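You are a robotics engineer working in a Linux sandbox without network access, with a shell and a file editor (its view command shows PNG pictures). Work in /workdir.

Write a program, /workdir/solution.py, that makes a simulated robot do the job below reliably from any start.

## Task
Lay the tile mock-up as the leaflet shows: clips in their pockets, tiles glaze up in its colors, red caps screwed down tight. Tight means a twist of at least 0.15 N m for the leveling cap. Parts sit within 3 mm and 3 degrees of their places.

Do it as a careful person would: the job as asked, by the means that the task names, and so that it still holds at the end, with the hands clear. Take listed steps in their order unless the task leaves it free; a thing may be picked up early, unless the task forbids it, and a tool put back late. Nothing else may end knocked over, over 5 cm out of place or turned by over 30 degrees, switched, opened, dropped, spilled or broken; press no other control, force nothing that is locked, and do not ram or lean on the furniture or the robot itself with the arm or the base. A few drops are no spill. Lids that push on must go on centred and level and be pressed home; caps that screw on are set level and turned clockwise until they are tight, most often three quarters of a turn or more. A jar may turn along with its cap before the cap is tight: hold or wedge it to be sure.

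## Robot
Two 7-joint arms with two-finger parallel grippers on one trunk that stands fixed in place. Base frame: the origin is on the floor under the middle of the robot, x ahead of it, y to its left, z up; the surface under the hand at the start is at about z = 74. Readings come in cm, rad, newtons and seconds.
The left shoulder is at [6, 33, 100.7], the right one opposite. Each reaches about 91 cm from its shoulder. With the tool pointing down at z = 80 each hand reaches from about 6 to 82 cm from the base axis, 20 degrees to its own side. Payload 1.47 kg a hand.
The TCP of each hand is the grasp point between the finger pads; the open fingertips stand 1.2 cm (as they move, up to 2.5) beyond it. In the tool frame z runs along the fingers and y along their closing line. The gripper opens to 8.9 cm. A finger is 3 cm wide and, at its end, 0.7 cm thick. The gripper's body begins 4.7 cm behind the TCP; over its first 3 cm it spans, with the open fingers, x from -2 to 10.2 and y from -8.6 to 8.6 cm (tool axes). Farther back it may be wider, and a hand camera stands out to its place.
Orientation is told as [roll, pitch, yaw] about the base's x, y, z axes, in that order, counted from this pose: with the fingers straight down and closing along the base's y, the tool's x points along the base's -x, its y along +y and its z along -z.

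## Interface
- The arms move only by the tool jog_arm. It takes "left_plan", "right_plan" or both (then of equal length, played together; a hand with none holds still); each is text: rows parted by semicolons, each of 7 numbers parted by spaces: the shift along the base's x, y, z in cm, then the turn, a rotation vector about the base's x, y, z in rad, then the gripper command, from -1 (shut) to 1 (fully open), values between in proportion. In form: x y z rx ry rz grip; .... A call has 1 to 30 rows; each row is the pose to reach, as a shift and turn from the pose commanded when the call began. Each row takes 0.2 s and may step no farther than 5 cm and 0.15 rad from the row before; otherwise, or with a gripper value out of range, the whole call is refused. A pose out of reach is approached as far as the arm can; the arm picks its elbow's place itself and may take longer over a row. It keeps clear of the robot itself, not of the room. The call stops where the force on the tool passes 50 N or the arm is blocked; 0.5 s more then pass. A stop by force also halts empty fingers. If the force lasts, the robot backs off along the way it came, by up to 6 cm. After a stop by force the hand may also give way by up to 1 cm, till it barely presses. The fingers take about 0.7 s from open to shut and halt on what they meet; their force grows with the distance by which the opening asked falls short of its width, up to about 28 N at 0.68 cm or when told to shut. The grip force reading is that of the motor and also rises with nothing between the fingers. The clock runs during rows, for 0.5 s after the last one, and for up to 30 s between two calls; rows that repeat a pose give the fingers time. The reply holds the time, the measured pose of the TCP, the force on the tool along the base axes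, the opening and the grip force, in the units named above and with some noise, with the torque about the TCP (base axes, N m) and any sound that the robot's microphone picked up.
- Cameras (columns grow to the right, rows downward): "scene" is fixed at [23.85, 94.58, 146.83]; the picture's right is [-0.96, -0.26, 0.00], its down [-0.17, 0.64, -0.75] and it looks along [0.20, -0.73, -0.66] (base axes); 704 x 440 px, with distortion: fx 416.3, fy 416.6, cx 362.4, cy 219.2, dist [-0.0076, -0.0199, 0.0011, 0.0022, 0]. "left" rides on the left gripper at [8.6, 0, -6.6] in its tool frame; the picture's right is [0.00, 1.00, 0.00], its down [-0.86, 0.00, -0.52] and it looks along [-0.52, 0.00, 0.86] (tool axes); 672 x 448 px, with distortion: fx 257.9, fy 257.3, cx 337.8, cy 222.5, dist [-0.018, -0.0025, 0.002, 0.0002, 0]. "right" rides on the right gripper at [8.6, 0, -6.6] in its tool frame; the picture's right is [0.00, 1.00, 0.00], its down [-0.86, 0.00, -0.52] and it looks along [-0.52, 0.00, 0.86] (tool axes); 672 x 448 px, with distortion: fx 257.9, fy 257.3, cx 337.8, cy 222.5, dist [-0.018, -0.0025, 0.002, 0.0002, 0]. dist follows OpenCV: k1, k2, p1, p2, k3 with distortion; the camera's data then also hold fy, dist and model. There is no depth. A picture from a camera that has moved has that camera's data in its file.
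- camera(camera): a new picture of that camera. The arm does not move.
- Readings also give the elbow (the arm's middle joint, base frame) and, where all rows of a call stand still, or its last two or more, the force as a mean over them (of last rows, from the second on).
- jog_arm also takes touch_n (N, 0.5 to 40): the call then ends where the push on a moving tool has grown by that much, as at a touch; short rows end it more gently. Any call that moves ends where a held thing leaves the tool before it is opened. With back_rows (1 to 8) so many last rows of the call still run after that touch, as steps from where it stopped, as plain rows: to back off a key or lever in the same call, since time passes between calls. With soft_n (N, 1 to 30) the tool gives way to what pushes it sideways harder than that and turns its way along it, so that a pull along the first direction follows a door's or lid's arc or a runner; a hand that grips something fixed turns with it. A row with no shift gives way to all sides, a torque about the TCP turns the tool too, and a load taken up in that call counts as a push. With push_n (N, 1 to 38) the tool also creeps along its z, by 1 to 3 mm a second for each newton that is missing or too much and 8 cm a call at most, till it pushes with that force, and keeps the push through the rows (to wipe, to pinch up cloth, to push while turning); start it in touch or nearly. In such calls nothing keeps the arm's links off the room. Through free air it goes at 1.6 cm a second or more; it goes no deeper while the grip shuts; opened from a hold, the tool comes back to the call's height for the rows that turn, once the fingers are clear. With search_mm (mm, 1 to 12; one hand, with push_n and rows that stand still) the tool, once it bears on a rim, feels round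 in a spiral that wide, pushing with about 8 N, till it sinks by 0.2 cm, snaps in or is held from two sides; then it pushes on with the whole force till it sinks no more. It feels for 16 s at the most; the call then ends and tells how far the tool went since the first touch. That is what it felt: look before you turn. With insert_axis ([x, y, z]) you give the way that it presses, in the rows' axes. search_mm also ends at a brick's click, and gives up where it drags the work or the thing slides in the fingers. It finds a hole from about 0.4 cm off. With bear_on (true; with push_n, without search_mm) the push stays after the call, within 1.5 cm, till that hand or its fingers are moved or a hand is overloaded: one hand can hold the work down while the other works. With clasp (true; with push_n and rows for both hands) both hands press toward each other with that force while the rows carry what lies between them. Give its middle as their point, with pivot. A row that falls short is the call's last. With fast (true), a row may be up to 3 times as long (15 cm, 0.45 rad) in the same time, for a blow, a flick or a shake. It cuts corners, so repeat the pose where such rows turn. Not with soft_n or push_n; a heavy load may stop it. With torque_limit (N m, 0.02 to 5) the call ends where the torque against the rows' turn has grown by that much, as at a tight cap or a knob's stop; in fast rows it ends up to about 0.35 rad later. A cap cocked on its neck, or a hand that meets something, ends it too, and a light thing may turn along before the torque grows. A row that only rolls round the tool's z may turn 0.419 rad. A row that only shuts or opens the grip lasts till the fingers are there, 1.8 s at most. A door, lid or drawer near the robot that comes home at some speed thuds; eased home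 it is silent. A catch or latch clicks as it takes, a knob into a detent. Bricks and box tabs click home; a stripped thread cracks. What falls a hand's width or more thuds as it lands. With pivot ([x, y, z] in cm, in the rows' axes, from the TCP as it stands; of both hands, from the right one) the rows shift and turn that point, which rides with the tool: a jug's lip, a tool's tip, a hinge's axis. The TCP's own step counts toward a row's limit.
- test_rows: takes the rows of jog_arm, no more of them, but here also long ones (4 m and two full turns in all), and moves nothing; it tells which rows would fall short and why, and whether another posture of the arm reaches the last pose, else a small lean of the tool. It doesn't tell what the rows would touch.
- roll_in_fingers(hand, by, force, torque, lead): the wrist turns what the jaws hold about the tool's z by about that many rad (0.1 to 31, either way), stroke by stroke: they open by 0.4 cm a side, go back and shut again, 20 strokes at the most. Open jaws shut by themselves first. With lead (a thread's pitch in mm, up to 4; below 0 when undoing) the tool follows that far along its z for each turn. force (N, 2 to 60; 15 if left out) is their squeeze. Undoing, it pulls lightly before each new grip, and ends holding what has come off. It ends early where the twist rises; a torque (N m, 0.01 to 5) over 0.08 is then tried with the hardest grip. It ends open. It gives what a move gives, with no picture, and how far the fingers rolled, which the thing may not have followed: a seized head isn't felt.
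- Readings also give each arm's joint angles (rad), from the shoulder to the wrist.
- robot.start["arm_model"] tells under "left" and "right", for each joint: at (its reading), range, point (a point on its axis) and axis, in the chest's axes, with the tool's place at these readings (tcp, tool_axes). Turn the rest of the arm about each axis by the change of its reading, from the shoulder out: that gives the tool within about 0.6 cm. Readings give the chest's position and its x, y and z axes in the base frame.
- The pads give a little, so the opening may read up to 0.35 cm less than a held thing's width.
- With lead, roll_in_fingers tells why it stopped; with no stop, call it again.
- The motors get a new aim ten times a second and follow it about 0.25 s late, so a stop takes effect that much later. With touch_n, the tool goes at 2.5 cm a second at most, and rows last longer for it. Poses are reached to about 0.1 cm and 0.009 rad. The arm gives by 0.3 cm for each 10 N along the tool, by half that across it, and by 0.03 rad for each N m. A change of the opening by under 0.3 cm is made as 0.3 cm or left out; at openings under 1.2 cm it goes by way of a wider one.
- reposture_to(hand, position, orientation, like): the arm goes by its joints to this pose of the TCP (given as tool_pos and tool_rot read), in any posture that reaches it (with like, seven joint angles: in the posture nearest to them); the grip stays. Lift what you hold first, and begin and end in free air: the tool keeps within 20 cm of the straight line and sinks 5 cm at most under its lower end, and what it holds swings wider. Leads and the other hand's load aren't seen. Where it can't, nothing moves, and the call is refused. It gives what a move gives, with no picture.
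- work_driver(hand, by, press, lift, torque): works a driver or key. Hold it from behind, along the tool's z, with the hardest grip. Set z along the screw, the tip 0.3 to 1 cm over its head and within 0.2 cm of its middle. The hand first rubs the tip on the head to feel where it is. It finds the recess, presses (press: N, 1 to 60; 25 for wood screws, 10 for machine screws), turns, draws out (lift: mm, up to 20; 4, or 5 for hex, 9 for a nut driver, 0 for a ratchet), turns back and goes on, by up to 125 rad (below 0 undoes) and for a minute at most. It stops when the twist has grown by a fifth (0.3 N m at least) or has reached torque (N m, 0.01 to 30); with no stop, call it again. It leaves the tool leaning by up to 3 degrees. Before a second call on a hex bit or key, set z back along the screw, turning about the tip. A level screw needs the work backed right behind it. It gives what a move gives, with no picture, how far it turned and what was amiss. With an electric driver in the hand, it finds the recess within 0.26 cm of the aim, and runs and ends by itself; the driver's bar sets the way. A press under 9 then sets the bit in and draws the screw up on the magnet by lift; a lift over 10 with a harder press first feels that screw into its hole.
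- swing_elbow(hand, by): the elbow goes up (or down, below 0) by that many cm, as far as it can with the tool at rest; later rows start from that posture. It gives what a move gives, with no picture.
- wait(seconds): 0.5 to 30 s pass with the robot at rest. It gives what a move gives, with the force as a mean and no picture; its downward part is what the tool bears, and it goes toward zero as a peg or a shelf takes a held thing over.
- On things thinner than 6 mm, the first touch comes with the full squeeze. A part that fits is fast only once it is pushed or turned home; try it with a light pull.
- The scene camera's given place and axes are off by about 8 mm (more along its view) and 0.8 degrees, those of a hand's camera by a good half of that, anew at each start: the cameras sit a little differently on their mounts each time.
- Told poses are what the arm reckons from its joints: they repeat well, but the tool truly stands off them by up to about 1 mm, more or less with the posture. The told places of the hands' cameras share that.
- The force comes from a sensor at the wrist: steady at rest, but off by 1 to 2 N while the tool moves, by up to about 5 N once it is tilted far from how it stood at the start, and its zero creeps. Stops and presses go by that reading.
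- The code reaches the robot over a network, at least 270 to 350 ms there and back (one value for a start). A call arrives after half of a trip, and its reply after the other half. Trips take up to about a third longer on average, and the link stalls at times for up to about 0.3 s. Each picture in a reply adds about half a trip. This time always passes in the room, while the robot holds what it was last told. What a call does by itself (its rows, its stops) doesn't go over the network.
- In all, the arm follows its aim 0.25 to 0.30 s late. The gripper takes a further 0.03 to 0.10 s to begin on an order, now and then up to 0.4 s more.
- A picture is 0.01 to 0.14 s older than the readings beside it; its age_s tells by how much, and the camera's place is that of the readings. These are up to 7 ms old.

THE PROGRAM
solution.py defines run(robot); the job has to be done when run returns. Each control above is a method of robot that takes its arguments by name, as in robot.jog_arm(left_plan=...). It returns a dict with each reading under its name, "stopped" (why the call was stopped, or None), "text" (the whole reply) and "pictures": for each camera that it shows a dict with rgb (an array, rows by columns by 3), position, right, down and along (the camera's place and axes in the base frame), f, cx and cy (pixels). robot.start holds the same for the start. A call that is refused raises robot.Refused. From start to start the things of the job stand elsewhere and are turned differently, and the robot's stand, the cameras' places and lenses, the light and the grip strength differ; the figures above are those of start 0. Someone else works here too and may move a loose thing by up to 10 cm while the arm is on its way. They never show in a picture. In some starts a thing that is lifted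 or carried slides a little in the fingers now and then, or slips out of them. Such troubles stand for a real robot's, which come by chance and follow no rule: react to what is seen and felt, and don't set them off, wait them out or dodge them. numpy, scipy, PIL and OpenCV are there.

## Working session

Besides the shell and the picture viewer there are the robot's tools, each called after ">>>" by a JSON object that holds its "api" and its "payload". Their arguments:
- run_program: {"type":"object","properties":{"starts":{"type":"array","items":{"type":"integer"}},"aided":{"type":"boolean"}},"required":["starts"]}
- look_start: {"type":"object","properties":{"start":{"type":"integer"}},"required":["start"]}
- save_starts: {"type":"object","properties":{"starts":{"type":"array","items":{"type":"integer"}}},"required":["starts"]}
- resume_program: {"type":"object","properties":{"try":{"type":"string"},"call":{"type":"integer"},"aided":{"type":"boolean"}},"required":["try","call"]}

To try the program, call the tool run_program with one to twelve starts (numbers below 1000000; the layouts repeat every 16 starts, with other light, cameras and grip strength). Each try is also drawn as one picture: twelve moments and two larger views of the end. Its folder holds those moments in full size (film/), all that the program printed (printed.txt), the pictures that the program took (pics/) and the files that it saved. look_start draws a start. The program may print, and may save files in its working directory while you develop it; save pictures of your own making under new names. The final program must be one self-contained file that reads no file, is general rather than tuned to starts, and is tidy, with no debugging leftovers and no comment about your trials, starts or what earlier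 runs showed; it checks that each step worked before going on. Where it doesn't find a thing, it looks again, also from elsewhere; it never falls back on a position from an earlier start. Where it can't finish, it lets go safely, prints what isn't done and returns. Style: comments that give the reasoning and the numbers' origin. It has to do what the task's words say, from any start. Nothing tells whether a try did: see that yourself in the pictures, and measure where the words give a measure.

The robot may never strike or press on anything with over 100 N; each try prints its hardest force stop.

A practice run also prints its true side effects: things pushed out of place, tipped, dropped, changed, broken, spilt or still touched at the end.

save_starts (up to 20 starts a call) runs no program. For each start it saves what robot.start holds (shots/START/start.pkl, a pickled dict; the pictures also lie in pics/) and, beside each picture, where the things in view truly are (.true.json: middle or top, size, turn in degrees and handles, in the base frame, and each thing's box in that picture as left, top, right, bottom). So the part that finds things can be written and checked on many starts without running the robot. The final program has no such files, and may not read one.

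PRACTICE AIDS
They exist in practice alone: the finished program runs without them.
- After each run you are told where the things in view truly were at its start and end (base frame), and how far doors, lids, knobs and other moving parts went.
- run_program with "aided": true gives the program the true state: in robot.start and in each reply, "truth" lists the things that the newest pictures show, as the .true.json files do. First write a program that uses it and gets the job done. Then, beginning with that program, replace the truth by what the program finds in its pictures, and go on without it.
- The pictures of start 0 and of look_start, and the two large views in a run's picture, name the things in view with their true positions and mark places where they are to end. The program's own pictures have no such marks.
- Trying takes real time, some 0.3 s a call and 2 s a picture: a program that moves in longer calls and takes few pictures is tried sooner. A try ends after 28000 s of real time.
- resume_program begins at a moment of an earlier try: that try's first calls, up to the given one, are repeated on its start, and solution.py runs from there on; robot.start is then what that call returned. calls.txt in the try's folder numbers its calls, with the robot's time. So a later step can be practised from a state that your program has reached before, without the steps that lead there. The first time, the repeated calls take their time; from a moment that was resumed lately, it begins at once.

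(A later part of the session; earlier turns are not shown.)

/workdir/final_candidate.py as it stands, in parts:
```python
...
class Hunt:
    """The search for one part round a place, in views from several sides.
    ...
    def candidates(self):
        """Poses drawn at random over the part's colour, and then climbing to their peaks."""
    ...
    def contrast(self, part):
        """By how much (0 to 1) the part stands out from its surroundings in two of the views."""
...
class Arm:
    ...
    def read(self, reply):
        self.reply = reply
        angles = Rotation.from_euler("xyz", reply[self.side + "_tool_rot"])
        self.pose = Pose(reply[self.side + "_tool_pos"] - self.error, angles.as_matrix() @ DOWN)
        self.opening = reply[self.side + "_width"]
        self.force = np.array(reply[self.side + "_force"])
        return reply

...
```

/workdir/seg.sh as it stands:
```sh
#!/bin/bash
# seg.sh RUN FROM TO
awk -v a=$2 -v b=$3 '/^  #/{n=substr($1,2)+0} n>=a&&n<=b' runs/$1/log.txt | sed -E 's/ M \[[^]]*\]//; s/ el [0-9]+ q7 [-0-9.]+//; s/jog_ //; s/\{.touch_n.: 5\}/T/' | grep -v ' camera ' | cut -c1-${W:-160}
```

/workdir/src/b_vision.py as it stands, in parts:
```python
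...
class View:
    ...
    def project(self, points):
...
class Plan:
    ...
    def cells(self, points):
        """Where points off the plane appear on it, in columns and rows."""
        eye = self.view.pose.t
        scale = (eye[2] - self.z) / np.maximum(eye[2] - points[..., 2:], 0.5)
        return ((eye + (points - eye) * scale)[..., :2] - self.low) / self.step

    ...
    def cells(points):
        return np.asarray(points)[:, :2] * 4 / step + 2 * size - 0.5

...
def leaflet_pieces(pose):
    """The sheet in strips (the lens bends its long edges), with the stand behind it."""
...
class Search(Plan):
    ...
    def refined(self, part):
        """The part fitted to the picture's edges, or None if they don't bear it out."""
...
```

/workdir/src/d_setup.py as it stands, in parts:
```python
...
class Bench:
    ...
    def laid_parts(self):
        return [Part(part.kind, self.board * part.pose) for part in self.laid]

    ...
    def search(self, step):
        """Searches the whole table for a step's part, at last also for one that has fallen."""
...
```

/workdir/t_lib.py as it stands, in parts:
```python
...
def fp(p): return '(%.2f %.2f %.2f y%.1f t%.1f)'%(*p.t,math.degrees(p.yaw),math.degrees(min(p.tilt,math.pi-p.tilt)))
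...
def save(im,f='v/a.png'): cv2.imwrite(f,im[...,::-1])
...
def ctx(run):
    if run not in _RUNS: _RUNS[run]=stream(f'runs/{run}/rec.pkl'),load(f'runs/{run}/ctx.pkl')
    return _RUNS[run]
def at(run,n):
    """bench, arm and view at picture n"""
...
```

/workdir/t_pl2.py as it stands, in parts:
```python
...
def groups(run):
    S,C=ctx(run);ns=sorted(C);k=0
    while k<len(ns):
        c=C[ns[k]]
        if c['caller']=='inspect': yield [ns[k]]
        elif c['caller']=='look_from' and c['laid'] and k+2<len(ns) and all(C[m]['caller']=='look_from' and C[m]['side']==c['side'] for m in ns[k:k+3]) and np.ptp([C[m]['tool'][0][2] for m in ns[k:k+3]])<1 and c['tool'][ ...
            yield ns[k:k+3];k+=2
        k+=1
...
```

View /workdir/v/a.png

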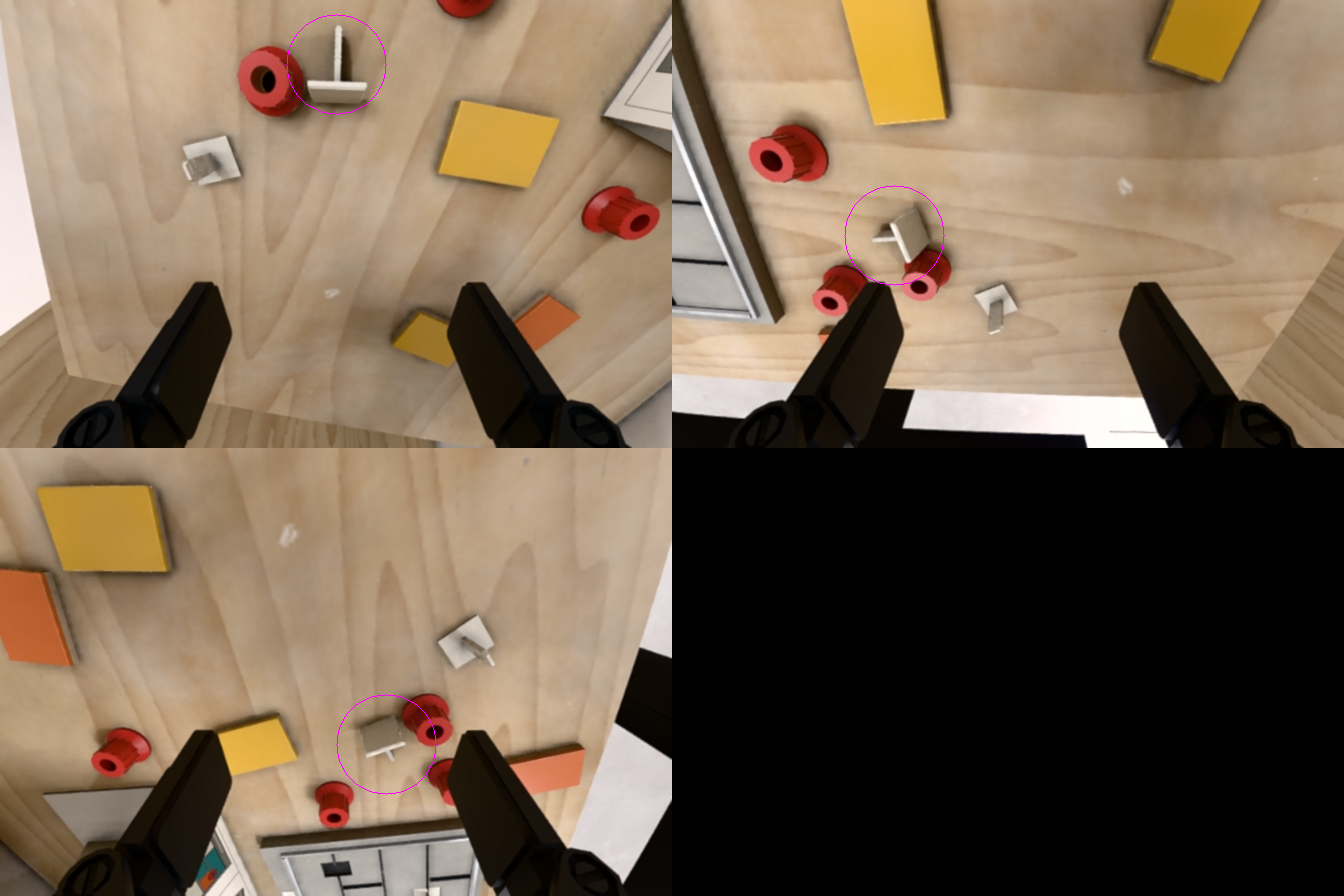

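```bash
cd /workdir; cat > t_x.py <<'E'
exec(open('t_lib.py').read())
def log(*a): pass
run='033_start14'
S,C=ctx(run)
L=open(f'runs/{run}/log.txt').read().split('\n');ims=[]
for i,l in enumerate(L):
    if l.startswith('LOOKOVER') and i<460 and ('62.3' in l or '64.3 -18' in l or '59.8 -21' in l or '34.8' in l):
        ns=[int(x.split()[0][1:]) for x in L[i:i+14] if ' camera ' in x][:3];pl=np.array([float(x) for x in l.split('[')[1].split(']')[0].split()])
        V=[at(run,n) for n in ns];b=V[0][0];views=[v for _,_,v in V]
        H=Hunt('clip',pl,views,b.board,[p for p in b.loose if not p.stray]+b.laid_parts(),leaflet_pieces(b.leaflet));c=H.candidates()
        print(l,ns)
        for p in c[:4]: print('  ',fp(p.pose),'%.0f'%math.degrees(p.pose.tilt),'raw %.2f con %.2f'%(p.score,H.contrast(p)),'ref %.2f'%H.refined(p).score)
        row=[]
        for pn,e in zip(H.plans,H.evidence):
            q=np.array([59.3,-20.4,75]) if pl[1]<0 else pl
            x,y=np.int32(pn.cells(q[None])[0])+60;im=np.pad(np.dstack([np.uint8(e*127+128)]*3),((60,60),(60,60),(0,0)))[y-50:y+50,x-50:x+50]
            v=pn.view;cc=np.int32(v.project(q[None])[0])+100;raw=np.pad(np.uint8(v.rgb),((100,100),(100,100),(0,0)))[cc[1]-60:cc[1]+60,cc[0]-60:cc[0]+60]
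            row+=[cv2.resize(im,(200,200)),cv2.resize(raw,(200,200))]
        ims.append(np.hstack(row))
save(np.vstack(ims))
E
python3 t_x.py; sed -n '/^def colour_maps/,/^class Search/p' src/b_vision.py
```

```text
LOOKOVER [ 62.3 -29.8  74. ] clip [113, 115, 117]
   (42.97 -27.57 75.65 y-13.2 t142.5) 142 raw 0.14 con 1.00 ref 0.14
   (42.34 -27.31 75.27 y17.5 t52.2) 52 raw 0.13 con 0.74 ref 0.05
   (42.05 -35.27 74.97 y152.8 t120.5) 121 raw 0.06 con 0.88 ref 0.05
   (41.92 -34.32 75.10 y-122.3 t121.2) 121 raw 0.06 con 1.00 ref 0.06
LOOKOVER [ 64.3 -18.4  74. ] clip [241, 243, 245]
   (59.85 -21.93 75.33 y104.3 t95.4) 95 raw 0.64 con 1.00 ref 0.64
   (59.81 -21.95 75.34 y103.4 t95.7) 96 raw 0.64 con 1.00 ref 0.64
   (47.36 -1.09 76.88 y162.8 t136.0) 136 raw 0.03 con 0.00 ref 0.00
   (48.53 -4.54 77.08 y-67.2 t94.6) 95 raw 0.05 con 0.00 ref 0.00
LOOKOVER [ 59.8 -21.9  75.3] clip [247, 249, 251]
   (42.56 -26.98 75.21 y162.0 t41.7) 42 raw 0.22 con 0.27 ref 0.00
   (43.04 -27.39 75.56 y147.4 t113.7) 114 raw 0.22 con 0.38 ref 0.08
   (42.00 -26.40 75.41 y-1.1 t121.4) 121 raw 0.18 con 0.12 ref 0.02
   (40.55 -22.61 75.60 y-112.6 t118.6) 119 raw 0.13 con 0.38 ref 0.05
LOOKOVER [34.8 53.8 74. ] clip [311, 313, 315]
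   (18.14 52.17 76.35 y-159.3 t116.1) 116 raw 0.54 con 0.42 ref 0.22
   (18.17 52.22 76.35 y-158.6 t115.2) 115 raw 0.54 con 0.37 ref 0.20
   (26.85 38.05 78.15 y173.2 t155.0) 155 raw 0.32 con 0.77 ref 0.24
   (36.14 41.16 74.58 y7.1 t33.4) 33 raw 0.20 con 0.93 ref 0.37
def colour_maps(plan, board, known=()):
    """For each kind of part, and for the table, how much each cell has its colour (0 to 1).

    The tints are taken against the table's, which cancels the camera's and the light's
    cast. Each ramp lies in the gap between two of the things' tints.
    """
    red, blue = np.moveaxis(tint(plan.rgb) - plan.view.camera.wood, -1, 0)
    light = np.log(plan.rgb[..., 1] + 4)
    seen = plan.seen > 0
    wood = seen & (abs(blue - red) < 0.1) & (abs(red) < 0.1)
    level = np.median(light[wood]) if wood.sum() > 50 else 5.0
    lit = ramp(plan.rgb.max(2), 25, 45)     # tints of near black are only grain
    white = ramp(blue - red, 0.07, 0.17) * ramp(red, -0.45, -0.3) * ramp(light - level, -0.6, -0.3)
    # The board has the same tint as a white part; there only the lightness tells. The
    # floor's own is found by leaving out, more and more, what is lighter than it.
    local = board.local(plan.points)
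    on_board = (abs(local[..., 0]) < BOARD_X + 0.5) & (abs(local[..., 1] + 0.6) < 13.6)
    grey = on_board & seen & (white > 0.5) & (plan.covered(known) == 0)
    floor = np.full_like(light, np.percentile(light[grey], 40) if grey.any() else level)
    for margin, size in ((1.0, 5), (0.12, 4), (0.08, 3), (0.06, 2.5), (0.05, 2.5)):
        weight = np.float32(grey & (light < floor + margin) & (light > floor - 0.2))
        floor += (cv2.GaussianBlur((light - floor) * weight, (0, 0), size / plan.step)
                  / (cv2.GaussianBlur(weight, (0, 0), size / plan.step) + 0.02))
    white[on_board] *= ramp(light - floor, 0.07, 0.17)[on_board]
    maps = {"teal": ramp(red, -0.25, -0.42),
            "yellow": ramp(blue + red, -0.2, -0.4) * ramp(abs(red), 0.3, 0.2),
            "orange": ramp(red, 0.17, 0.28) * ramp(red, 0.78, 0.62),
            "cap": ramp(red, 0.55, 0.72), "white": white, "clip": white}
    maps["table"] = 1 - np.max(list(maps.values()), 0)
    return {kind: np.float32(value * lit * plan.seen) for kind, value in maps.items()}


class Search(Plan):
```

View /workdir/v/a.png

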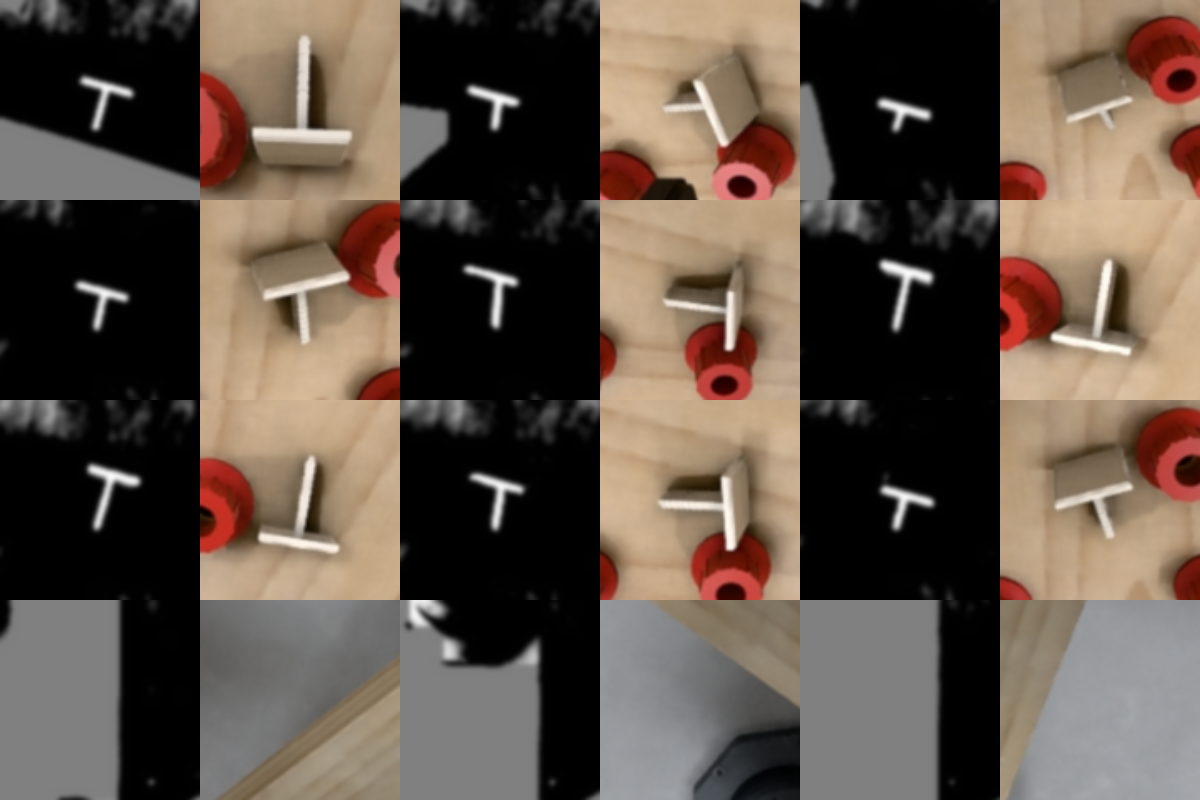

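```bash
cd /workdir; cat t_cases.py; for s in 2 3; do grep -n -B3 -A3 "stopped\|force on\|50 N" runs/033_start$s/log.txt | grep -i "force" | cut -c1-260 | head -5; done; sed -n 1,3p runs/033_start2/log.txt | cut -c1-100; grep -n "def log\|stopped" src/dev.py | cut -c200-520
```

```text
from t_lib import *
import re
def cases():
    for run in('021_start5','022_start7','023_start0'):
        S,C=ctx(run)
        for m in re.finditer(r'VIEWS (\w+) (\d+) \[(.*)\]',open(f'runs/{run}/log.txt').read()):
            n=int(m[2]);yield run,m[1],[k for k in C if k<=n][-3:],np.array(eval(m[3]),float)
if __name__=='__main__':
    ims=[]
    for run,kind,ns,pl in cases():
        b,arm,v=at(run,ns[1]);c=v.project(np.r_[pl,b.table+2]);im=np.pad(np.uint8(v.rgb),((150,150),(150,150),(0,0)))[int(c[1])+20:int(c[1])+280,int(c[0]):int(c[0])+300].copy()
        cv2.putText(im,'%s %d'%(run[:3],ns[1]),(2,14),0,.5,(0,0,255),1);ims.append(im)
    ims+=[ims[0]*0]*(-len(ims)%5);save(np.vstack([np.hstack(ims[i:i+5]) for i in range(0,len(ims),5)]))
307:  #213 477s jog_ l {'push_n': 14, 'insert_axis': [0, 0, -1]} [59.83, 3.28, 78.94] [0.0, 0.012, 2.644] F [0.8, 0.0, 0.7] M [0.01, 0.06, -0.01] w 0.0 el 120 q7 -0.12 STOP {'stops so far': '1, the hardest at 50 N', 'stopped in row 5 (left hand)': 'the force o
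586:  #375 853s roll l {'by': 20, 'force': 15, 'torque': 0.25, 'lead': 2.5} [57.39, 12.35, 79.94] [0.005, 0.0, 1.865] F [0.7, 0.5, 0.7] M [-0.04, 0.07, 0.01] w 4.2 el 124 q7 -0.778 STOP {'stops so far': '1, the hardest at 50 N', 'fingers rolled': 17.244, 'stro
651:  #411 1000s roll r {'by': 20, 'force': 15, 'torque': 0.25, 'lead': 2.5} [56.92, -3.1, 79.97] [0.0, -0.002, 1.983] F [-0.9, -0.7, 0.4] M [0.09, -0.12, 0.0] w 4.39 el 122 q7 1.637 STOP {'stops so far': '1, the hardest at 50 N', 'fingers rolled': 17.453, 'st
680:  #429 1100s roll r {'by': 20, 'force': 15, 'torque': 0.25, 'lead': 2.5} [46.58, 20.43, 80.04] [0.01, -0.002, 2.072] F [-0.8, -0.6, 0.5] M [0.08, -0.11, 0.0] w 4.37 el 115 q7 1.93 STOP {'stops so far': '1, the hardest at 50 N', 'fingers rolled': 17.383, 's
958:  #582 1520s roll l {'by': 20, 'force': 15, 'torque': 0.25, 'lead': 2.5} [46.17, 4.95, 79.89] [0.002, 0.001, 0.751] F [1.0, 0.9, 0.6] M [-0.07, 0.14, -0.01] w 4.28 el 126 q7 -1.552 STOP {'stops so far': '1, the hardest at 50 N', 'fingers rolled': 17.733, '
271:  #193 444s jog_ l {'push_n': 14, 'insert_axis': [0, 0, -1]} [55.59, 28.66, 78.85] [0.0, 0.0, 3.028] F [-0.2, 1.0, 0.4] M [-0.1, -0.04, 0.0] w 0.24 el 126 q7 0.218 STOP {'stops so far': '1, the hardest at 50 N', 'stopped in row 5 (left hand)': 'the force o
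511:  #337 718s jog_ l {'push_n': 14, 'insert_axis': [0, 0, -1]} [39.04, 31.02, 78.88] [-0.002, 0.0, 3.096] F [-0.7, 0.4, 3.4] M [-0.16, -0.05, -0.01] w 0.6 el 130 q7 -0.047 STOP {'stops so far': '2, the hardest at 50 N', 'stopped in row 5 (left hand)': 'the f
643:  #398 910s roll l {'by': 20, 'force': 15, 'torque': 0.25, 'lead': 2.5} [52.84, 22.04, 79.9] [-0.007, -0.005, 0.401] F [-0.3, 0.8, -0.6] M [-0.13, -0.04, 0.02] w 4.36 el 125 q7 -2.92  {'stops so far': '2, the hardest at 50 N', 'fingers rolled': 17.628, 'st
644:  #399 930s roll l {'by': 20, 'force': 15, 'torque': 0.25, 'lead': 2.5} [52.96, 21.95, 79.9] [0.0, 0.003, -2.958] F [-0.4, 1.1, -0.6] M [-0.18, -0.06, 0.01] w 4.28 el 118 q7 -0.279 STOP {'stops so far': '2, the hardest at 50 N', 'fingers rolled': 0.175, 's
670:  #416 1033s roll l {'by': 20, 'force': 15, 'torque': 0.25, 'lead': 2.5} [52.62, 6.41, 80.27] [-0.001, 0.0, 0.574] F [-0.5, 1.2, -0.8] M [-0.19, -0.07, 0.01] w 4.2 el 124 q7 -1.778 STOP {'stops so far': '2, the hardest at 50 N', 'fingers rolled': 17.82, 's
PLAN [('topple', 'clip', None), ('offset', 6, (0.2, 0.6, 0.03)), ('thread', 14, 0), ('topple', 'cap'
   SPOT (51.97 8.81 75.26 y-91.5 t0.2) sh0.92 n405/439
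  #1 8s jog_ r  [35.96, -42.0, 97.99] [-0.005, -0.005, -2.431] F [0.0, 0.0, 0.0] M [0.0, 0.0, 0.0] w


'],'w',r[h+'_width'],'el',round(r[h+'_elbow'][2]),'q7',r[h+'_joint angles'][6],'STOP' if r['stopped'] else '',ex or '')
```

```bash
cd /workdir; sed -n 304,307p runs/033_start2/log.txt | cut -c1-600; grep -h -B1 "'push_n': 14" runs/033_start*/log.txt | grep "#" | sed -E 's/ M \[[^]]*\]//; s/ el [0-9]+ q7 [-0-9.]+//' | cut -c1-150; sed -n '/    def feel/,/    def route/p' src/c_motion.py | head -50
```

```text
  #211 472s jog_ l  [60.45, 3.34, 82.48] [0.002, 0.002, 2.641] F [0.5, 0.4, 0.1] M [-0.03, 0.07, -0.02] w 0.0 el 121 q7 -0.108  
   seen wh(60.59 8.35 75.72 y89.3 t4.1) s0.99 STRAY; op0.0 lift0.00 c0.00
  #212 475s jog_ l {'touch_n': 5} [60.45, 3.36, 79.29] [0.002, 0.004, 2.644] F [0.5, 0.2, 1.1] M [0.03, 0.1, -0.01] w 0.0 el 119 q7 -0.126 STOP 
  #213 477s jog_ l {'push_n': 14, 'insert_axis': [0, 0, -1]} [59.83, 3.28, 78.94] [0.0, 0.012, 2.644] F [0.8, 0.0, 0.7] M [0.01, 0.06, -0.01] w 0.0 el 120 q7 -0.12 STOP {'stops so far': '1, the hardest at 50 N', 'stopped in row 5 (left hand)': 'the force on the tool passed its limit at 50 N (the readings are from after the stop); the commanded pose is now the measured one'}
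  #204 429s jog_ l {'touch_n': 5} [44.48, 4.85, 79.16] [0.0, 0.0, 2.513] F [0.0, 0.5, -0.1] w 0.0 STOP 
  #205 431s jog_ l {'push_n': 14, 'insert_axis': [0, 0, -1]} [44.41, 4.8, 79.11] [-0.005, 0.016, 2.515] F [3.6, 2.0, 8.7] w 0.0  
  #224 456s jog_ l {'touch_n': 5} [53.59, 11.56, 80.09] [-0.005, 0.003, 2.721] F [0.2, 0.2, 0.8] w 0.0 STOP 
  #225 458s jog_ l {'push_n': 14, 'insert_axis': [0, 0, -1]} [53.64, 11.44, 80.03] [-0.004, 0.012, 2.719] F [1.1, -2.2, 12.3] w 0.0  
  #235 482s jog_ l {'touch_n': 5} [53.16, 11.59, 80.09] [0.003, 0.0, 2.712] F [0.3, 0.0, 0.7] w 0.0 STOP 
  #236 484s jog_ l {'push_n': 14, 'insert_axis': [0, 0, -1]} [53.73, 11.46, 79.97] [0.005, 0.002, 2.714] F [-3.7, 0.2, 15.4] w 0.0  
  #353 705s jog_ l {'touch_n': 5} [36.8, 19.81, 79.17] [0.004, -0.003, 2.744] F [0.0, -0.5, 0.1] w 0.0 STOP 
  #354 707s jog_ l {'push_n': 14, 'insert_axis': [0, 0, -1]} [36.76, 18.99, 78.82] [0.002, -0.002, 2.746] F [0.2, 1.6, 4.1] w 0.0  
  #344 672s jog_ l {'touch_n': 5} [77.15, 61.57, 77.89] [0.0, 0.405, -2.761] F [0.0, 0.1, 0.0] w 0.0 STOP 
  #345 675s jog_ l {'push_n': 14, 'insert_axis': [0, 0, -1]} [73.85, 61.64, 77.87] [0.002, 0.433, -2.763] F [5.3, 0.4, 12.7] w 0.0  
  #212 475s jog_ l {'touch_n': 5} [60.45, 3.36, 79.29] [0.002, 0.004, 2.644] F [0.5, 0.2, 1.1] w 0.0 STOP 
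  #213 477s jog_ l {'push_n': 14, 'insert_axis': [0, 0, -1]} [59.83, 3.28, 78.94] [0.0, 0.012, 2.644] F [0.8, 0.0, 0.7] w 0.0 STOP {'stops so far': '1
  #304 679s jog_ r {'touch_n': 5} [89.3, -22.65, 77.76] [-0.006, 0.709, -3.018] F [-0.4, 0.4, 0.5] w 0.0 STOP 
  #305 682s jog_ r {'push_n': 14, 'insert_axis': [0, 0, -1]} [86.96, -19.87, 77.72] [0.002, 0.73, -3.016] F [0.3, -0.5, 14.8] w 0.0  
  #321 722s jog_ r {'touch_n': 5} [87.25, -19.63, 77.79] [0.003, 0.548, -2.978] F [-0.1, 0.1, 0.5] w 0.0 STOP 
  #322 725s jog_ r {'push_n': 14, 'insert_axis': [0, 0, -1]} [83.63, -19.48, 77.76] [0.003, 0.571, -2.978] F [1.0, 0.4, 14.0] w 0.0  
  #358 792s jog_ l {'touch_n': 5} [78.13, 6.21, 77.84] [-0.009, 0.4, 2.779] F [-0.1, 0.0, 0.2] w 0.0 STOP 
  #359 795s jog_ l {'push_n': 14, 'insert_axis': [0, 0, -1]} [74.39, 10.07, 77.85] [-0.007, 0.422, 2.777] F [1.1, -2.8, 13.7] w 0.0  
  #385 850s jog_ l {'touch_n': 5} [80.73, 50.12, 77.84] [-0.002, 0.398, -2.911] F [-0.5, -0.2, 0.6] w 0.0 STOP 
  #386 854s jog_ l {'push_n': 14, 'insert_axis': [0, 0, -1]} [75.47, 50.13, 77.84] [0.0, 0.424, -2.911] F [5.7, -0.3, 11.6] w 0.0  
  #192 442s jog_ l {'touch_n': 5} [55.58, 27.67, 79.13] [-0.004, 0.001, 3.028] F [-0.4, 0.9, -0.1] w 0.0 STOP 
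  #193 444s jog_ l {'push_n': 14, 'insert_axis': [0, 0, -1]} [55.59, 28.66, 78.85] [0.0, 0.0, 3.028] F [-0.2, 1.0, 0.4] w 0.24 STOP {'stops so far': '
  #281 613s jog_ r {'touch_n': 5} [84.55, -15.02, 77.89] [-0.002, 0.546, -2.92] F [0.3, -0.3, 0.0] w 0.0 STOP {'stops so far': '1, the hardest at 50 N
  #282 616s jog_ r {'push_n': 14, 'insert_axis': [0, 0, -1]} [81.18, -14.93, 77.88] [-0.004, 0.576, -2.923] F [6.0, 0.8, 12.7] w 0.0  {'stops so far':
  #336 716s jog_ l {'touch_n': 5} [39.06, 31.53, 79.18] [0.005, -0.002, 3.1] F [-0.9, 0.2, 0.7] w 0.0 STOP {'stops so far': '1, the hardest at 50 N'}
  #337 718s jog_ l {'push_n': 14, 'insert_axis': [0, 0, -1]} [39.04, 31.02, 78.88] [-0.002, 0.0, 3.096] F [-0.7, 0.4, 3.4] w 0.6 STOP {'stops so far':
  #355 766s jog_ l {'touch_n': 5} [39.21, 30.88, 78.84] [0.004, -0.009, 3.073] F [-0.4, 0.7, -0.1] w 0.0 STOP {'stops so far': '2, the hardest at 50 N
  #356 768s jog_ l {'push_n': 14, 'insert_axis': [0, 0, -1]} [39.22, 30.87, 78.82] [0.002, -0.002, 3.074] F [-2.2, 1.9, 10.3] w 0.0  {'stops so far': 
  #170 359s jog_ l {'touch_n': 5} [61.76, 5.13, 79.17] [-0.009, 0.003, 2.67] F [-0.5, 0.0, 0.6] w 0.0 STOP 
  #171 361s jog_ l {'push_n': 14, 'insert_axis': [0, 0, -1]} [61.22, 4.99, 78.82] [-0.009, 0.012, 2.67] F [0.3, -1.1, 7.7] w 0.0  
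  #146 307s jog_ l {'touch_n': 5} [67.81, 24.57, 79.13] [0.007, 0.002, 3.01] F [-0.5, 0.0, 0.3] w 0.0 STOP 
  #147 308s jog_ l {'push_n': 14, 'insert_axis': [0, 0, -1]} [67.96, 25.67, 78.8] [0.007, 0.007, 3.012] F [-0.1, 1.2, 7.4] w 0.0  
  #294 575s jog_ l {'touch_n': 5} [51.01, 27.79, 79.16] [-0.002, -0.004, 3.025] F [-0.5, 0.2, 0.7] w 0.0 STOP 
  #295 577s jog_ l {'push_n': 14, 'insert_axis': [0, 0, -1]} [51.2, 27.23, 78.81] [-0.005, -0.001, 3.028] F [-2.6, 3.4, 6.9] w 0.0  
    def feel(self, goal, step=0.5, expected=0.0):
        """Moves slowly toward the goal. Returns whether it was stopped by a touch.

        The force reading is off by up to 2 N on the move, so a touch is 5 N, and counts only
        if it comes twice at one place or within the expected distance of the goal.
        """
        stop = None
        for _ in range(5):
            rows = self.line(goal, max(step, norm(goal.t - self.aim.t) / 29))[:30]
            stopped = self.play(rows, [self.asked_opening] * len(rows), touch_n=5)["stopped"]
            self.check_load()
            if not stopped:
                return False
            if norm(self.pose.t - goal.t) < expected or (
                    stop is not None and norm(self.pose.t - stop) < 0.15):
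                break
            stop = self.pose.t
        return True

    def check_load(self):
        """The pads give by up to 0.35 cm, but empty fingers shut all the way."""
        if self.load is not None and (self.opening < max(0.15, self.load.width - 0.6)
                                      or "left the tool" in str(self.reply["stopped"])):
            kind, self.load = self.load.kind, None
            raise Astray(kind, self.pose.t, "slipped out of the fingers")

    def reposture(self, tool):
        """Goes to a pose near the shoulder by the joints, ending with the elbow up."""
        like = [-self.sign * self.bearing(tool.t), -0.56, 0, 2.5, 0, 1.2,
                self.sign * self.twist(tool)]
        try:
            self.read(self.robot.reposture_to(
                hand=self.side, position=(tool.t + self.error).tolist(), like=like,
                orientation=Rotation.from_matrix(tool.R @ DOWN).as_euler("xyz").tolist()))
        except self.robot.Refused:
            return                  # the posture that it has may still do
        self.aim = tool if self.is_at(tool) else self.pose
        self.check_load()

    def set_opening(self, opening):
        self.play([self.aim], [opening])

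    def route(self, goal, obstacles, opening):
```

```bash
cd /workdir; ./seg.sh 033_start29 222 228; ./seg.sh 033_start29 296 306 | grep -v HUNT; awk '/^STEP 10/{f=1} /^STEP 11/{f=0} f&&/SETBACK|^MOVE/' runs/033_start29/log.txt | cut -c1-130
```

```text
  #222 460s r  [52.54, 20.96, 77.83] [-0.004, 0.118, -3.079] F [0.4, -0.1, 0.1] w 8.07  
  #223 461s r  [52.53, 20.97, 81.67] [-0.004, 0.118, -3.079] F [0.3, 0.1, -0.2] w 8.07  
   board (55.73 9.57 75.46 y-86.6 t0.0) [-0.02 -0.02  0.  ] r[0. 0. 0.] sh0.84 n228/271
   place 9 orange [ 0.08  0.06 -0.08] r[ 1.5 -0.4  0.6] ap0.20 sh0.90 n62/69
STEP 10 yellow [11.625 -2.75   0.   ] call 224 cpu 38
MOVE SLIDE right ye(89.28 -22.26 74.05 y123.7 t0.0) s0.84; spot[0. 0. 1.] shift[-2.8  2.8  0. ]
  #225 468s r  [88.88, -22.24, 82.8] [-0.002, 0.698, -3.017] F [-0.2, 0.1, 0.1] w 0.0  
   seen ye(89.43 -22.42 74.05 y123.5 t0.0) s0.85; op0.0 lift0.00 c0.70
  #227 474s r T [89.13, -22.46, 77.76] [-0.002, 0.704, -3.018] F [-1.9, -0.2, 4.0] w 0.0  
SETBACK Astray a yellow tile isn't under the fingers in fetch slide
LOOKOVER [ 89.4 -22.4  74.1] yellow
  #228 475s r  [89.01, -22.39, 82.24] [-0.004, 0.696, -3.018] F [0.0, 0.0, -0.3] w 0.0  
  #296 654s r  [74.43, -24.4, 86.96] [0.0, 0.094, 1.464] F [0.8, -0.2, -0.1] w 8.87  
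  #298 660s r  [87.4, -22.71, 86.97] [0.002, 0.604, -3.011] F [-0.1, 0.0, -0.1] w 8.87  
  #300 664s r  [74.48, -24.31, 86.97] [0.0, 0.094, -1.215] F [1.1, 0.3, 0.5] w 8.87  
   board (55.84 9.40 75.47 y-86.3 t0.0) [ 0.03 -0.    0.02] r[0. 0. 0.] sh0.98 n81/83
   board (55.84 9.40 75.45 y-86.3 t0.0) [0. 0. 0.] r[0. 0. 0.] sh0.00 n0/0
   board (55.84 9.40 75.45 y-86.3 t0.0) [0. 0. 0.] r[0. 0. 0.] sh0.00 n0/0
   laid [0, 1, 2, 3, 4, 5, 6, 7, 8, 9] loose ca(68.33 -42.07 74.05 y-0.0 t0.0) s0.85; ca(42.18 -18.01 74.05 y-0.0 t0.0) s0.85; wh(80.25 49.97 74.05 y101.8 t0.0)
MOVE SLIDE right ye(89.53 -22.38 74.05 y123.6 t0.0) s0.98; spot[0. 0. 1.] shift[-2.8  2.8  0. ]
  #302 673s r  [89.12, -22.57, 82.78] [-0.007, 0.704, -3.017] F [-0.3, 0.2, -0.2] w 0.0  
   seen ye(89.67 -22.45 74.05 y123.5 t0.0) s0.85; op0.0 lift0.00 c0.70
  #304 679s r T [89.3, -22.65, 77.76] [-0.006, 0.709, -3.018] F [-0.4, 0.4, 0.5] w 0.0 STOP 
  #305 682s r {'push_n': 14, 'insert_axis': [0, 0, -1]} [86.96, -19.87, 77.72] [0.002, 0.73, -3.016] F [0.3, -0.5, 14.8] w 0.0  
  #306 684s r  [86.37, -19.67, 80.92] [0.002, 0.702, -3.013] F [0.0, 0.4, -0.1] w 0.0  
MOVE SLIDE right ye(89.28 -22.26 74.05 y123.7 t0.0) s0.84; spot[0. 0. 1.] shift[-2.8  2.8  0. ]
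SETBACK Astray a yellow tile isn't under the fingers in fetch slide
MOVE SLIDE right ye(89.31 -22.40 74.05 y123.7 t0.0) s0.95; spot[0. 0. 1.] shift[-2.8  2.8  0. ]
SETBACK Astray a yellow tile isn't under the fingers in fetch slide
MOVE SLIDE right ye(89.35 -22.60 74.05 y123.8 t0.0) s0.97; spot[0. 0. 1.] shift[-2.8  2.8  0. ]
SETBACK Astray a yellow tile isn't under the fingers in fetch slide
MOVE SLIDE right ye(89.41 -22.38 74.05 y123.6 t0.0) s0.98; spot[0. 0. 1.] shift[-2.8  2.8  0. ]
SETBACK Astray a yellow tile isn't under the fingers in fetch slide
MOVE SLIDE right ye(89.40 -22.63 74.05 y123.6 t0.0) s0.93; spot[0. 0. 1.] shift[-2.8  2.8  0. ]
SETBACK Astray a yellow tile isn't under the fingers in fetch slide
MOVE SLIDE right ye(89.42 -22.59 74.05 y123.8 t0.0) s0.95; spot[0. 0. 1.] shift[-2.8  2.8  0. ]
SETBACK Astray a yellow tile isn't under the fingers in fetch slide
MOVE SLIDE right ye(89.47 -22.38 74.05 y123.6 t0.0) s0.97; spot[0. 0. 1.] shift[-2.8  2.8  0. ]
SETBACK Astray a yellow tile isn't under the fingers in fetch slide
MOVE SLIDE right ye(89.53 -22.38 74.05 y123.6 t0.0) s0.98; spot[0. 0. 1.] shift[-2.8  2.8  0. ]
MOVE SLIDE right ye(86.84 -19.63 74.05 y123.5 t0.0) s0.75; spot[0. 0. 1.] shift[-3.7  1.5  0. ]
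SETBACK Astray a yellow tile isn't under the fingers in fetch slide
MOVE SLIDE right ye(86.99 -19.79 74.05 y127.0 t0.0) s0.96; spot[0. 0. 1.] shift[-4.  0.  0.]
MOVE CARRY c2.60 right yellow w7.2 lean0.40 c0.80 ye(83.16 -19.61 74.05 y126.5 t0.0) s0.75; -> (53.81 -2.35 75.45 y-86.3 t0.0)
```

```bash
cd /workdir; cat runs/025_*/log.txt runs/033_*/log.txt | grep "^SETBACK" | grep -v sabotaged | sed -E 's/(yellow|orange|white|teal) tile/tile/; s/(left|right) hand/hand/; s/_sab //' | sort | uniq -c | sort -rn | cut -c1-150; for s in 4 6 17 28; do grep -n "can't get at\|can't bring" runs/033_start$s/log.txt | head -3 | cut -c1-100; done
```

```text
     49 SETBACK Setback refused: it found no way there; nothing moved in put_down go_over travel park reposture call
     11 SETBACK Astray a tile has been drawn along in fetch slide
     11 SETBACK Astray a clip lies where no hand gets at it in complete fetch
     10 SETBACK Astray a tile isn't under the fingers in fetch slide
      8 SETBACK Astray a tile isn't where it was in fetch take reach_round approach
      8 SETBACK Astray a tile doesn't show in its place in inspect
      5 SETBACK Setback the hand can't get at a tile in fetch take reach_round approach
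      5 SETBACK Astray a tile slipped out of the fingers in take rise move follow check_load
      5 SETBACK Astray a tile doesn't show in its place in carry set_tile inspect
      5 SETBACK Astray a clip isn't where it was in fetch take reach_round approach
      4 SETBACK Setback refused: it found no way there; nothing moved in withdraw <genexpr> park reposture call
      4 SETBACK Setback refused: it found no way there; nothing moved in aim_at go_over travel park reposture call
      4 SETBACK Setback a tile doesn't come down on the table in carry clear_hand put_down
      4 SETBACK Astray a tile slipped out of the fingers in aim_at go_over travel follow check_load
      4 SETBACK Astray a clip doesn't show in its place in carry set_clip inspect
      3 SETBACK Setback the hand can't bring a cap to its place in carry set_cap aim_at
      2 SETBACK Setback the hand can't bring a tile to its place in carry set_tile aim_at
      2 SETBACK Setback a tile meets something on its way down in carry set_tile
      1 SETBACK Short right arm falls short of [56.8 26.2 82.4] in set_tile aim_at go_over travel follow
      1 SETBACK Short left arm falls short of [ 65.5  -9.2 108.1] in set_up study_leaflet travel follow
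      1 SETBACK Setback the hand can't get at a clip in fetch take reach_round approach
      1 SETBACK Setback the board isn't where it was in carry set_tile load_offset
      1 SETBACK Astray a clip slipped out of the fingers in take rise move follow check_load
      1 SETBACK Astray a cap slipped out of the fingers in aim_at go_over travel follow check_load
      1 SETBACK Astray a cap isn't where it was in fetch take reach_round approach
      1 SETBACK Astray a cap has been let fall upright in fetch put_down
171:SETBACK Setback the right hand can't get at a clip in fetch take reach_round approach
190:SETBACK Setback the left hand can't get at a yellow tile in fetch take reach_round approach
435:SETBACK Setback the left hand can't get at a teal tile in fetch take reach_round approach
523:SETBACK Setback the left hand can't get at a white tile in fetch take reach_round approach
593:SETBACK Setback the right hand can't bring a cap to its place in _sab carry set_cap aim_at
```

```bash
cd /workdir; ./seg.sh 033_start28 68 76 | cut -c1-140; echo; ./seg.sh 033_start14 60 68 | cut -c1-140
```

```text
   board (58.87 1.79 75.41 y91.0 t0.0) [ 0.01 -0.04  0.02] r[ 0.  0. -0.] sh1.00 n290/291
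   aimed lift0.00
  #69 160s r  [53.42, -2.27, 84.37] [-0.002, -0.002, -1.558] F [0.1, 0.3, 0.4] w 0.32  
  #70 164s r T [53.41, -2.19, 80.05] [-0.002, -0.002, -1.55] F [0.2, 0.0, 1.3] w 0.32 STOP 
  #71 165s r T [53.44, -2.2, 80.05] [-0.002, -0.003, -1.55] F [0.2, 0.1, 1.6] w 0.32 STOP 
   board (58.87 1.76 75.38 y91.0 t0.0) [-0.03 -0.   -0.01] r[0. 0. 0.] sh1.00 n226/227
   offset [ 0.1  -0.    0.73]
  #73 177s r {'push_n': 10, 'search_mm': 3, 'insert_axis': [0, 0, -1]} [53.61, -2.43, 79.65] [0.007, -0.018, -1.56] F [0.0, -0.3, 1.4] w 0.3
  #74 179s r  [53.6, -2.44, 79.58] [0.007, -0.018, -1.56] F [0.4, 0.1, 0.7] w 1.2  
  #75 180s r  [53.62, -2.54, 82.5] [0.007, -0.018, -1.562] F [0.4, 0.0, 0.5] w 1.2  
   board (58.83 1.65 75.42 y91.1 t0.0) [-0.11  0.04  0.02] r[0.  0.  0.1] sh0.96 n284/296
   place 0 clip [ 0.02 -0.32  0.21] r[-6.5 -1.4 -0.9] ap0.55 sh1.00 n34/34
SETBACK Astray a clip doesn't show in its place in _sab carry set_clip inspect
LOOKOVER [53.4 -2.4 75. ] clip

   board (61.70 9.83 75.38 y89.5 t0.0) [-0.03 -0.15 -0.02] r[0.  0.  0.1] sh0.98 n197/200
   aimed lift0.00
  #61 134s r  [56.35, 21.05, 84.36] [-0.005, 0.246, -1.583] F [-0.1, 0.4, -0.3] w 0.32  
  #62 137s r T [56.33, 21.12, 80.33] [-0.004, 0.249, -1.581] F [0.0, 0.1, 0.6] w 0.32 STOP 
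  #63 138s r T [56.32, 21.03, 80.32] [0.0, 0.25, -1.579] F [0.0, -0.1, 0.1] w 0.32 STOP 
   board (61.70 9.83 75.42 y89.5 t0.0) [-0.    0.    0.01] r[0. 0. 0.] sh0.97 n152/156
   offset [ 0.04 -0.07  0.92]
  #65 154s r {'push_n': 10, 'search_mm': 3, 'insert_axis': [0, 0, -1]} [56.33, 20.32, 79.91] [0.017, 0.27, -1.55] F [0.0, 0.3, 0.4] w 0.36 S
  #66 155s r  [56.31, 20.36, 79.9] [0.017, 0.272, -1.548] F [-0.2, 0.4, -0.1] w 1.2  
  #67 156s r  [56.31, 20.36, 82.92] [0.019, 0.272, -1.548] F [0.1, 0.5, 0.1] w 1.2  
   board (61.70 9.42 75.40 y89.9 t0.0) [-0.41 -0.01 -0.  ] r[0.  0.  0.4] sh0.96 n195/204
   place 1 clip [-0.03 -0.32  0.2 ] r[-0.8 -0.6  1.1] ap0.41 sh0.85 n17/20
SETBACK Astray a clip doesn't show in its place in _sab carry set_clip inspect
LOOKOVER [56.2 21.  75. ] clip
```

```bash
cd /workdir; python3 - <<'E'
import glob,re,numpy as np
no=[];se=[]
for f in sorted(glob.glob('runs/025_*/log.txt')+glob.glob('runs/033_*/log.txt')):
    L=open(f).read().split('\n');st=None;pos=None
    for i,l in enumerate(L):
        if l.startswith('STEP'): st=int(l.split()[1])
        m=re.search(r'\[([-\d.]+), ([-\d.]+), ([-\d.]+)\] \[',l)
        if l.startswith('   offset') and st is not None and st<4:
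            o=np.array(l.split('[')[1].strip(' ]').split(),float)
            if 'search_mm' in L[i+1]:
                p=np.array(re.search(r'\} \[([-\d.]+), ([-\d.]+), ([-\d.]+)\] \[',L[i+1]).groups(),float)
                ok=not any('SETBACK' in x for x in L[i:i+9])
                se.append((f[5:16],o.round(2).tolist(),(p-pos).round(2).tolist(),round(o[2]+p[2]-pos[2],2),ok,L[i+1].split('q7')[1][8:130]))
            else: no.append(o)
        if m and l.startswith('  #'): pos=np.array(m.groups(),float)
no=np.array(no);print(len(no),np.percentile(no[:,2],(0,10,50,90,100)),np.abs(no[:,:2]).max(0))
for s in se: print(*s)
E
```

```text
72 [-0.08  -0.049  0.     0.08   0.28 ] [0.09 0.08]
025_start18 [0.01, 0.1, 0.36] [-0.03, 0.09, -0.33] 0.03 True TOP {'the right tool went since the first touch': [-0.04, 0.06, -0.29], 'stopped in row 5 (right hand)': 'it sank and bear
025_start22 [-0.07, -0.07, 0.75] [0.11, -0.2, -0.78] -0.03 True STOP {'the right tool went since the first touch': [0.06, -0.2, -0.77], 'stopped in row 5 (right hand)': 'it sank and bear
025_start24 [-0.03, -0.02, 0.42] [-0.23, -0.22, 0.06] 0.48 True STOP {'the right tool went since the first touch': [-0.24, -0.25, 0.07], 'stopped in row 5 (right hand)': 'it sank and bea
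025_start25 [0.04, 0.01, 0.36] [-0.22, -0.37, -0.27] 0.09 True STOP {'the right tool went since the first touch': [-0.22, -0.4, -0.26], 'stopped in row 5 (right hand)': 'it sank and bea
025_start31 [0.03, 0.08, 0.32] [-0.26, -0.54, -0.23] 0.09 True STOP {'the right tool went since the first touch': [-0.24, -0.55, 0.05], 'stopped in row 5 (right hand)': 'it sank and bea
033_start14 [0.04, -0.07, 0.92] [0.01, -0.71, -0.41] 0.51 False TOP {'the right tool went since the first touch': [-0.01, -0.86, -0.43], 'stopped in row 5 (right hand)': 'it sank and bea
033_start15 [-0.05, 0.01, 0.69] [-0.06, -0.12, -0.75] -0.06 True STOP {'the right tool went since the first touch': [-0.05, -0.12, -0.73], 'stopped in row 5 (right hand)': 'it sank and be
033_start15 [-0.05, 0.06, 1.08] [0.07, -0.57, -0.67] 0.41 True STOP {'the right tool went since the first touch': [0.09, -0.58, 0.03], 'stopped in row 5 (right hand)': 'it sank and bear
033_start15 [-0.07, 0.05, 0.77] [-0.06, -0.15, -0.77] 0.0 True STOP {'the right tool went since the first touch': [-0.05, -0.17, -0.74], 'stopped in row 5 (right hand)': 'it sank and be
033_start15 [0.05, -0.08, 0.72] [-0.02, -0.01, -0.67] 0.05 True STOP {'the left tool went since the first touch': [-0.08, -0.02, 0.02], 'stopped in row 5 (left hand)': 'it sank and bears
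033_start16 [-0.03, 0.08, 0.65] [-0.22, -0.31, -0.61] 0.04 True STOP {'the right tool went since the first touch': [-0.25, -0.31, -0.26], 'stopped in row 5 (right hand)': 'it sank and be
033_start16 [-0.21, -0.02, 0.78] [0.16, -0.3, -0.81] -0.03 True STOP {'the right tool went since the first touch': [0.13, -0.24, -0.79], 'stopped in row 5 (right hand)': 'it sank and bea
033_start28 [0.1, -0.0, 0.73] [0.17, -0.23, -0.4] 0.33 False STOP {'the right tool went since the first touch': [0.1, -0.27, -0.4], 'stopped in row 5 (right hand)': 'it sank and bears
033_start28 [0.06, -0.06, 0.65] [0.02, -0.39, -0.8] -0.15 True STOP {'the right tool went since the first touch': [-0.01, -0.39, -0.78], 'stopped in row 5 (right hand)': 'it sank and be
033_start28 [0.09, -0.04, 0.69] [-0.14, -0.24, -0.79] -0.1 True STOP {'the right tool went since the first touch': [-0.24, -0.16, -0.72], 'stopped in row 5 (right hand)': 'it sank and be
033_start3/ [0.1, -0.07, 0.76] [-0.49, 0.19, -0.78] -0.02 True {'the left tool went since the first touch': [-0.51, 0.12, -0.01]}
033_start5/ [-0.02, -0.07, 0.7] [0.06, -0.14, -0.72] -0.02 True STOP {'the right tool went since the first touch': [0.03, -0.16, -0.73], 'stopped in row 5 (right hand)': 'it sank and bea
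033_start5/ [0.03, -0.15, 0.36] [0.02, -0.08, -0.39] -0.03 True  {'the right tool went since the first touch': [-0.01, -0.06, -0.38]}
033_start6/ [0.08, 0.01, 0.72] [0.07, 0.25, -0.72] 0.0 True STOP {'the left tool went since the first touch': [0.03, 0.3, -0.77], 'stopped in row 5 (left hand)': 'it sank and bears a
033_start6/ [-0.05, 0.04, 0.68] [-0.06, -0.06, -0.73] -0.05 False STOP {'the right tool went since the first touch': [-0.08, -0.07, -0.71], 'stopped in row 5 (right hand)': 'it sank and be
033_start6/ [0.0, 0.03, 0.7] [-0.03, -0.11, -0.76] -0.06 True STOP {'the right tool went since the first touch': [-0.07, -0.1, -0.71], 'stopped in row 5 (right hand)': 'it sank and bea
```

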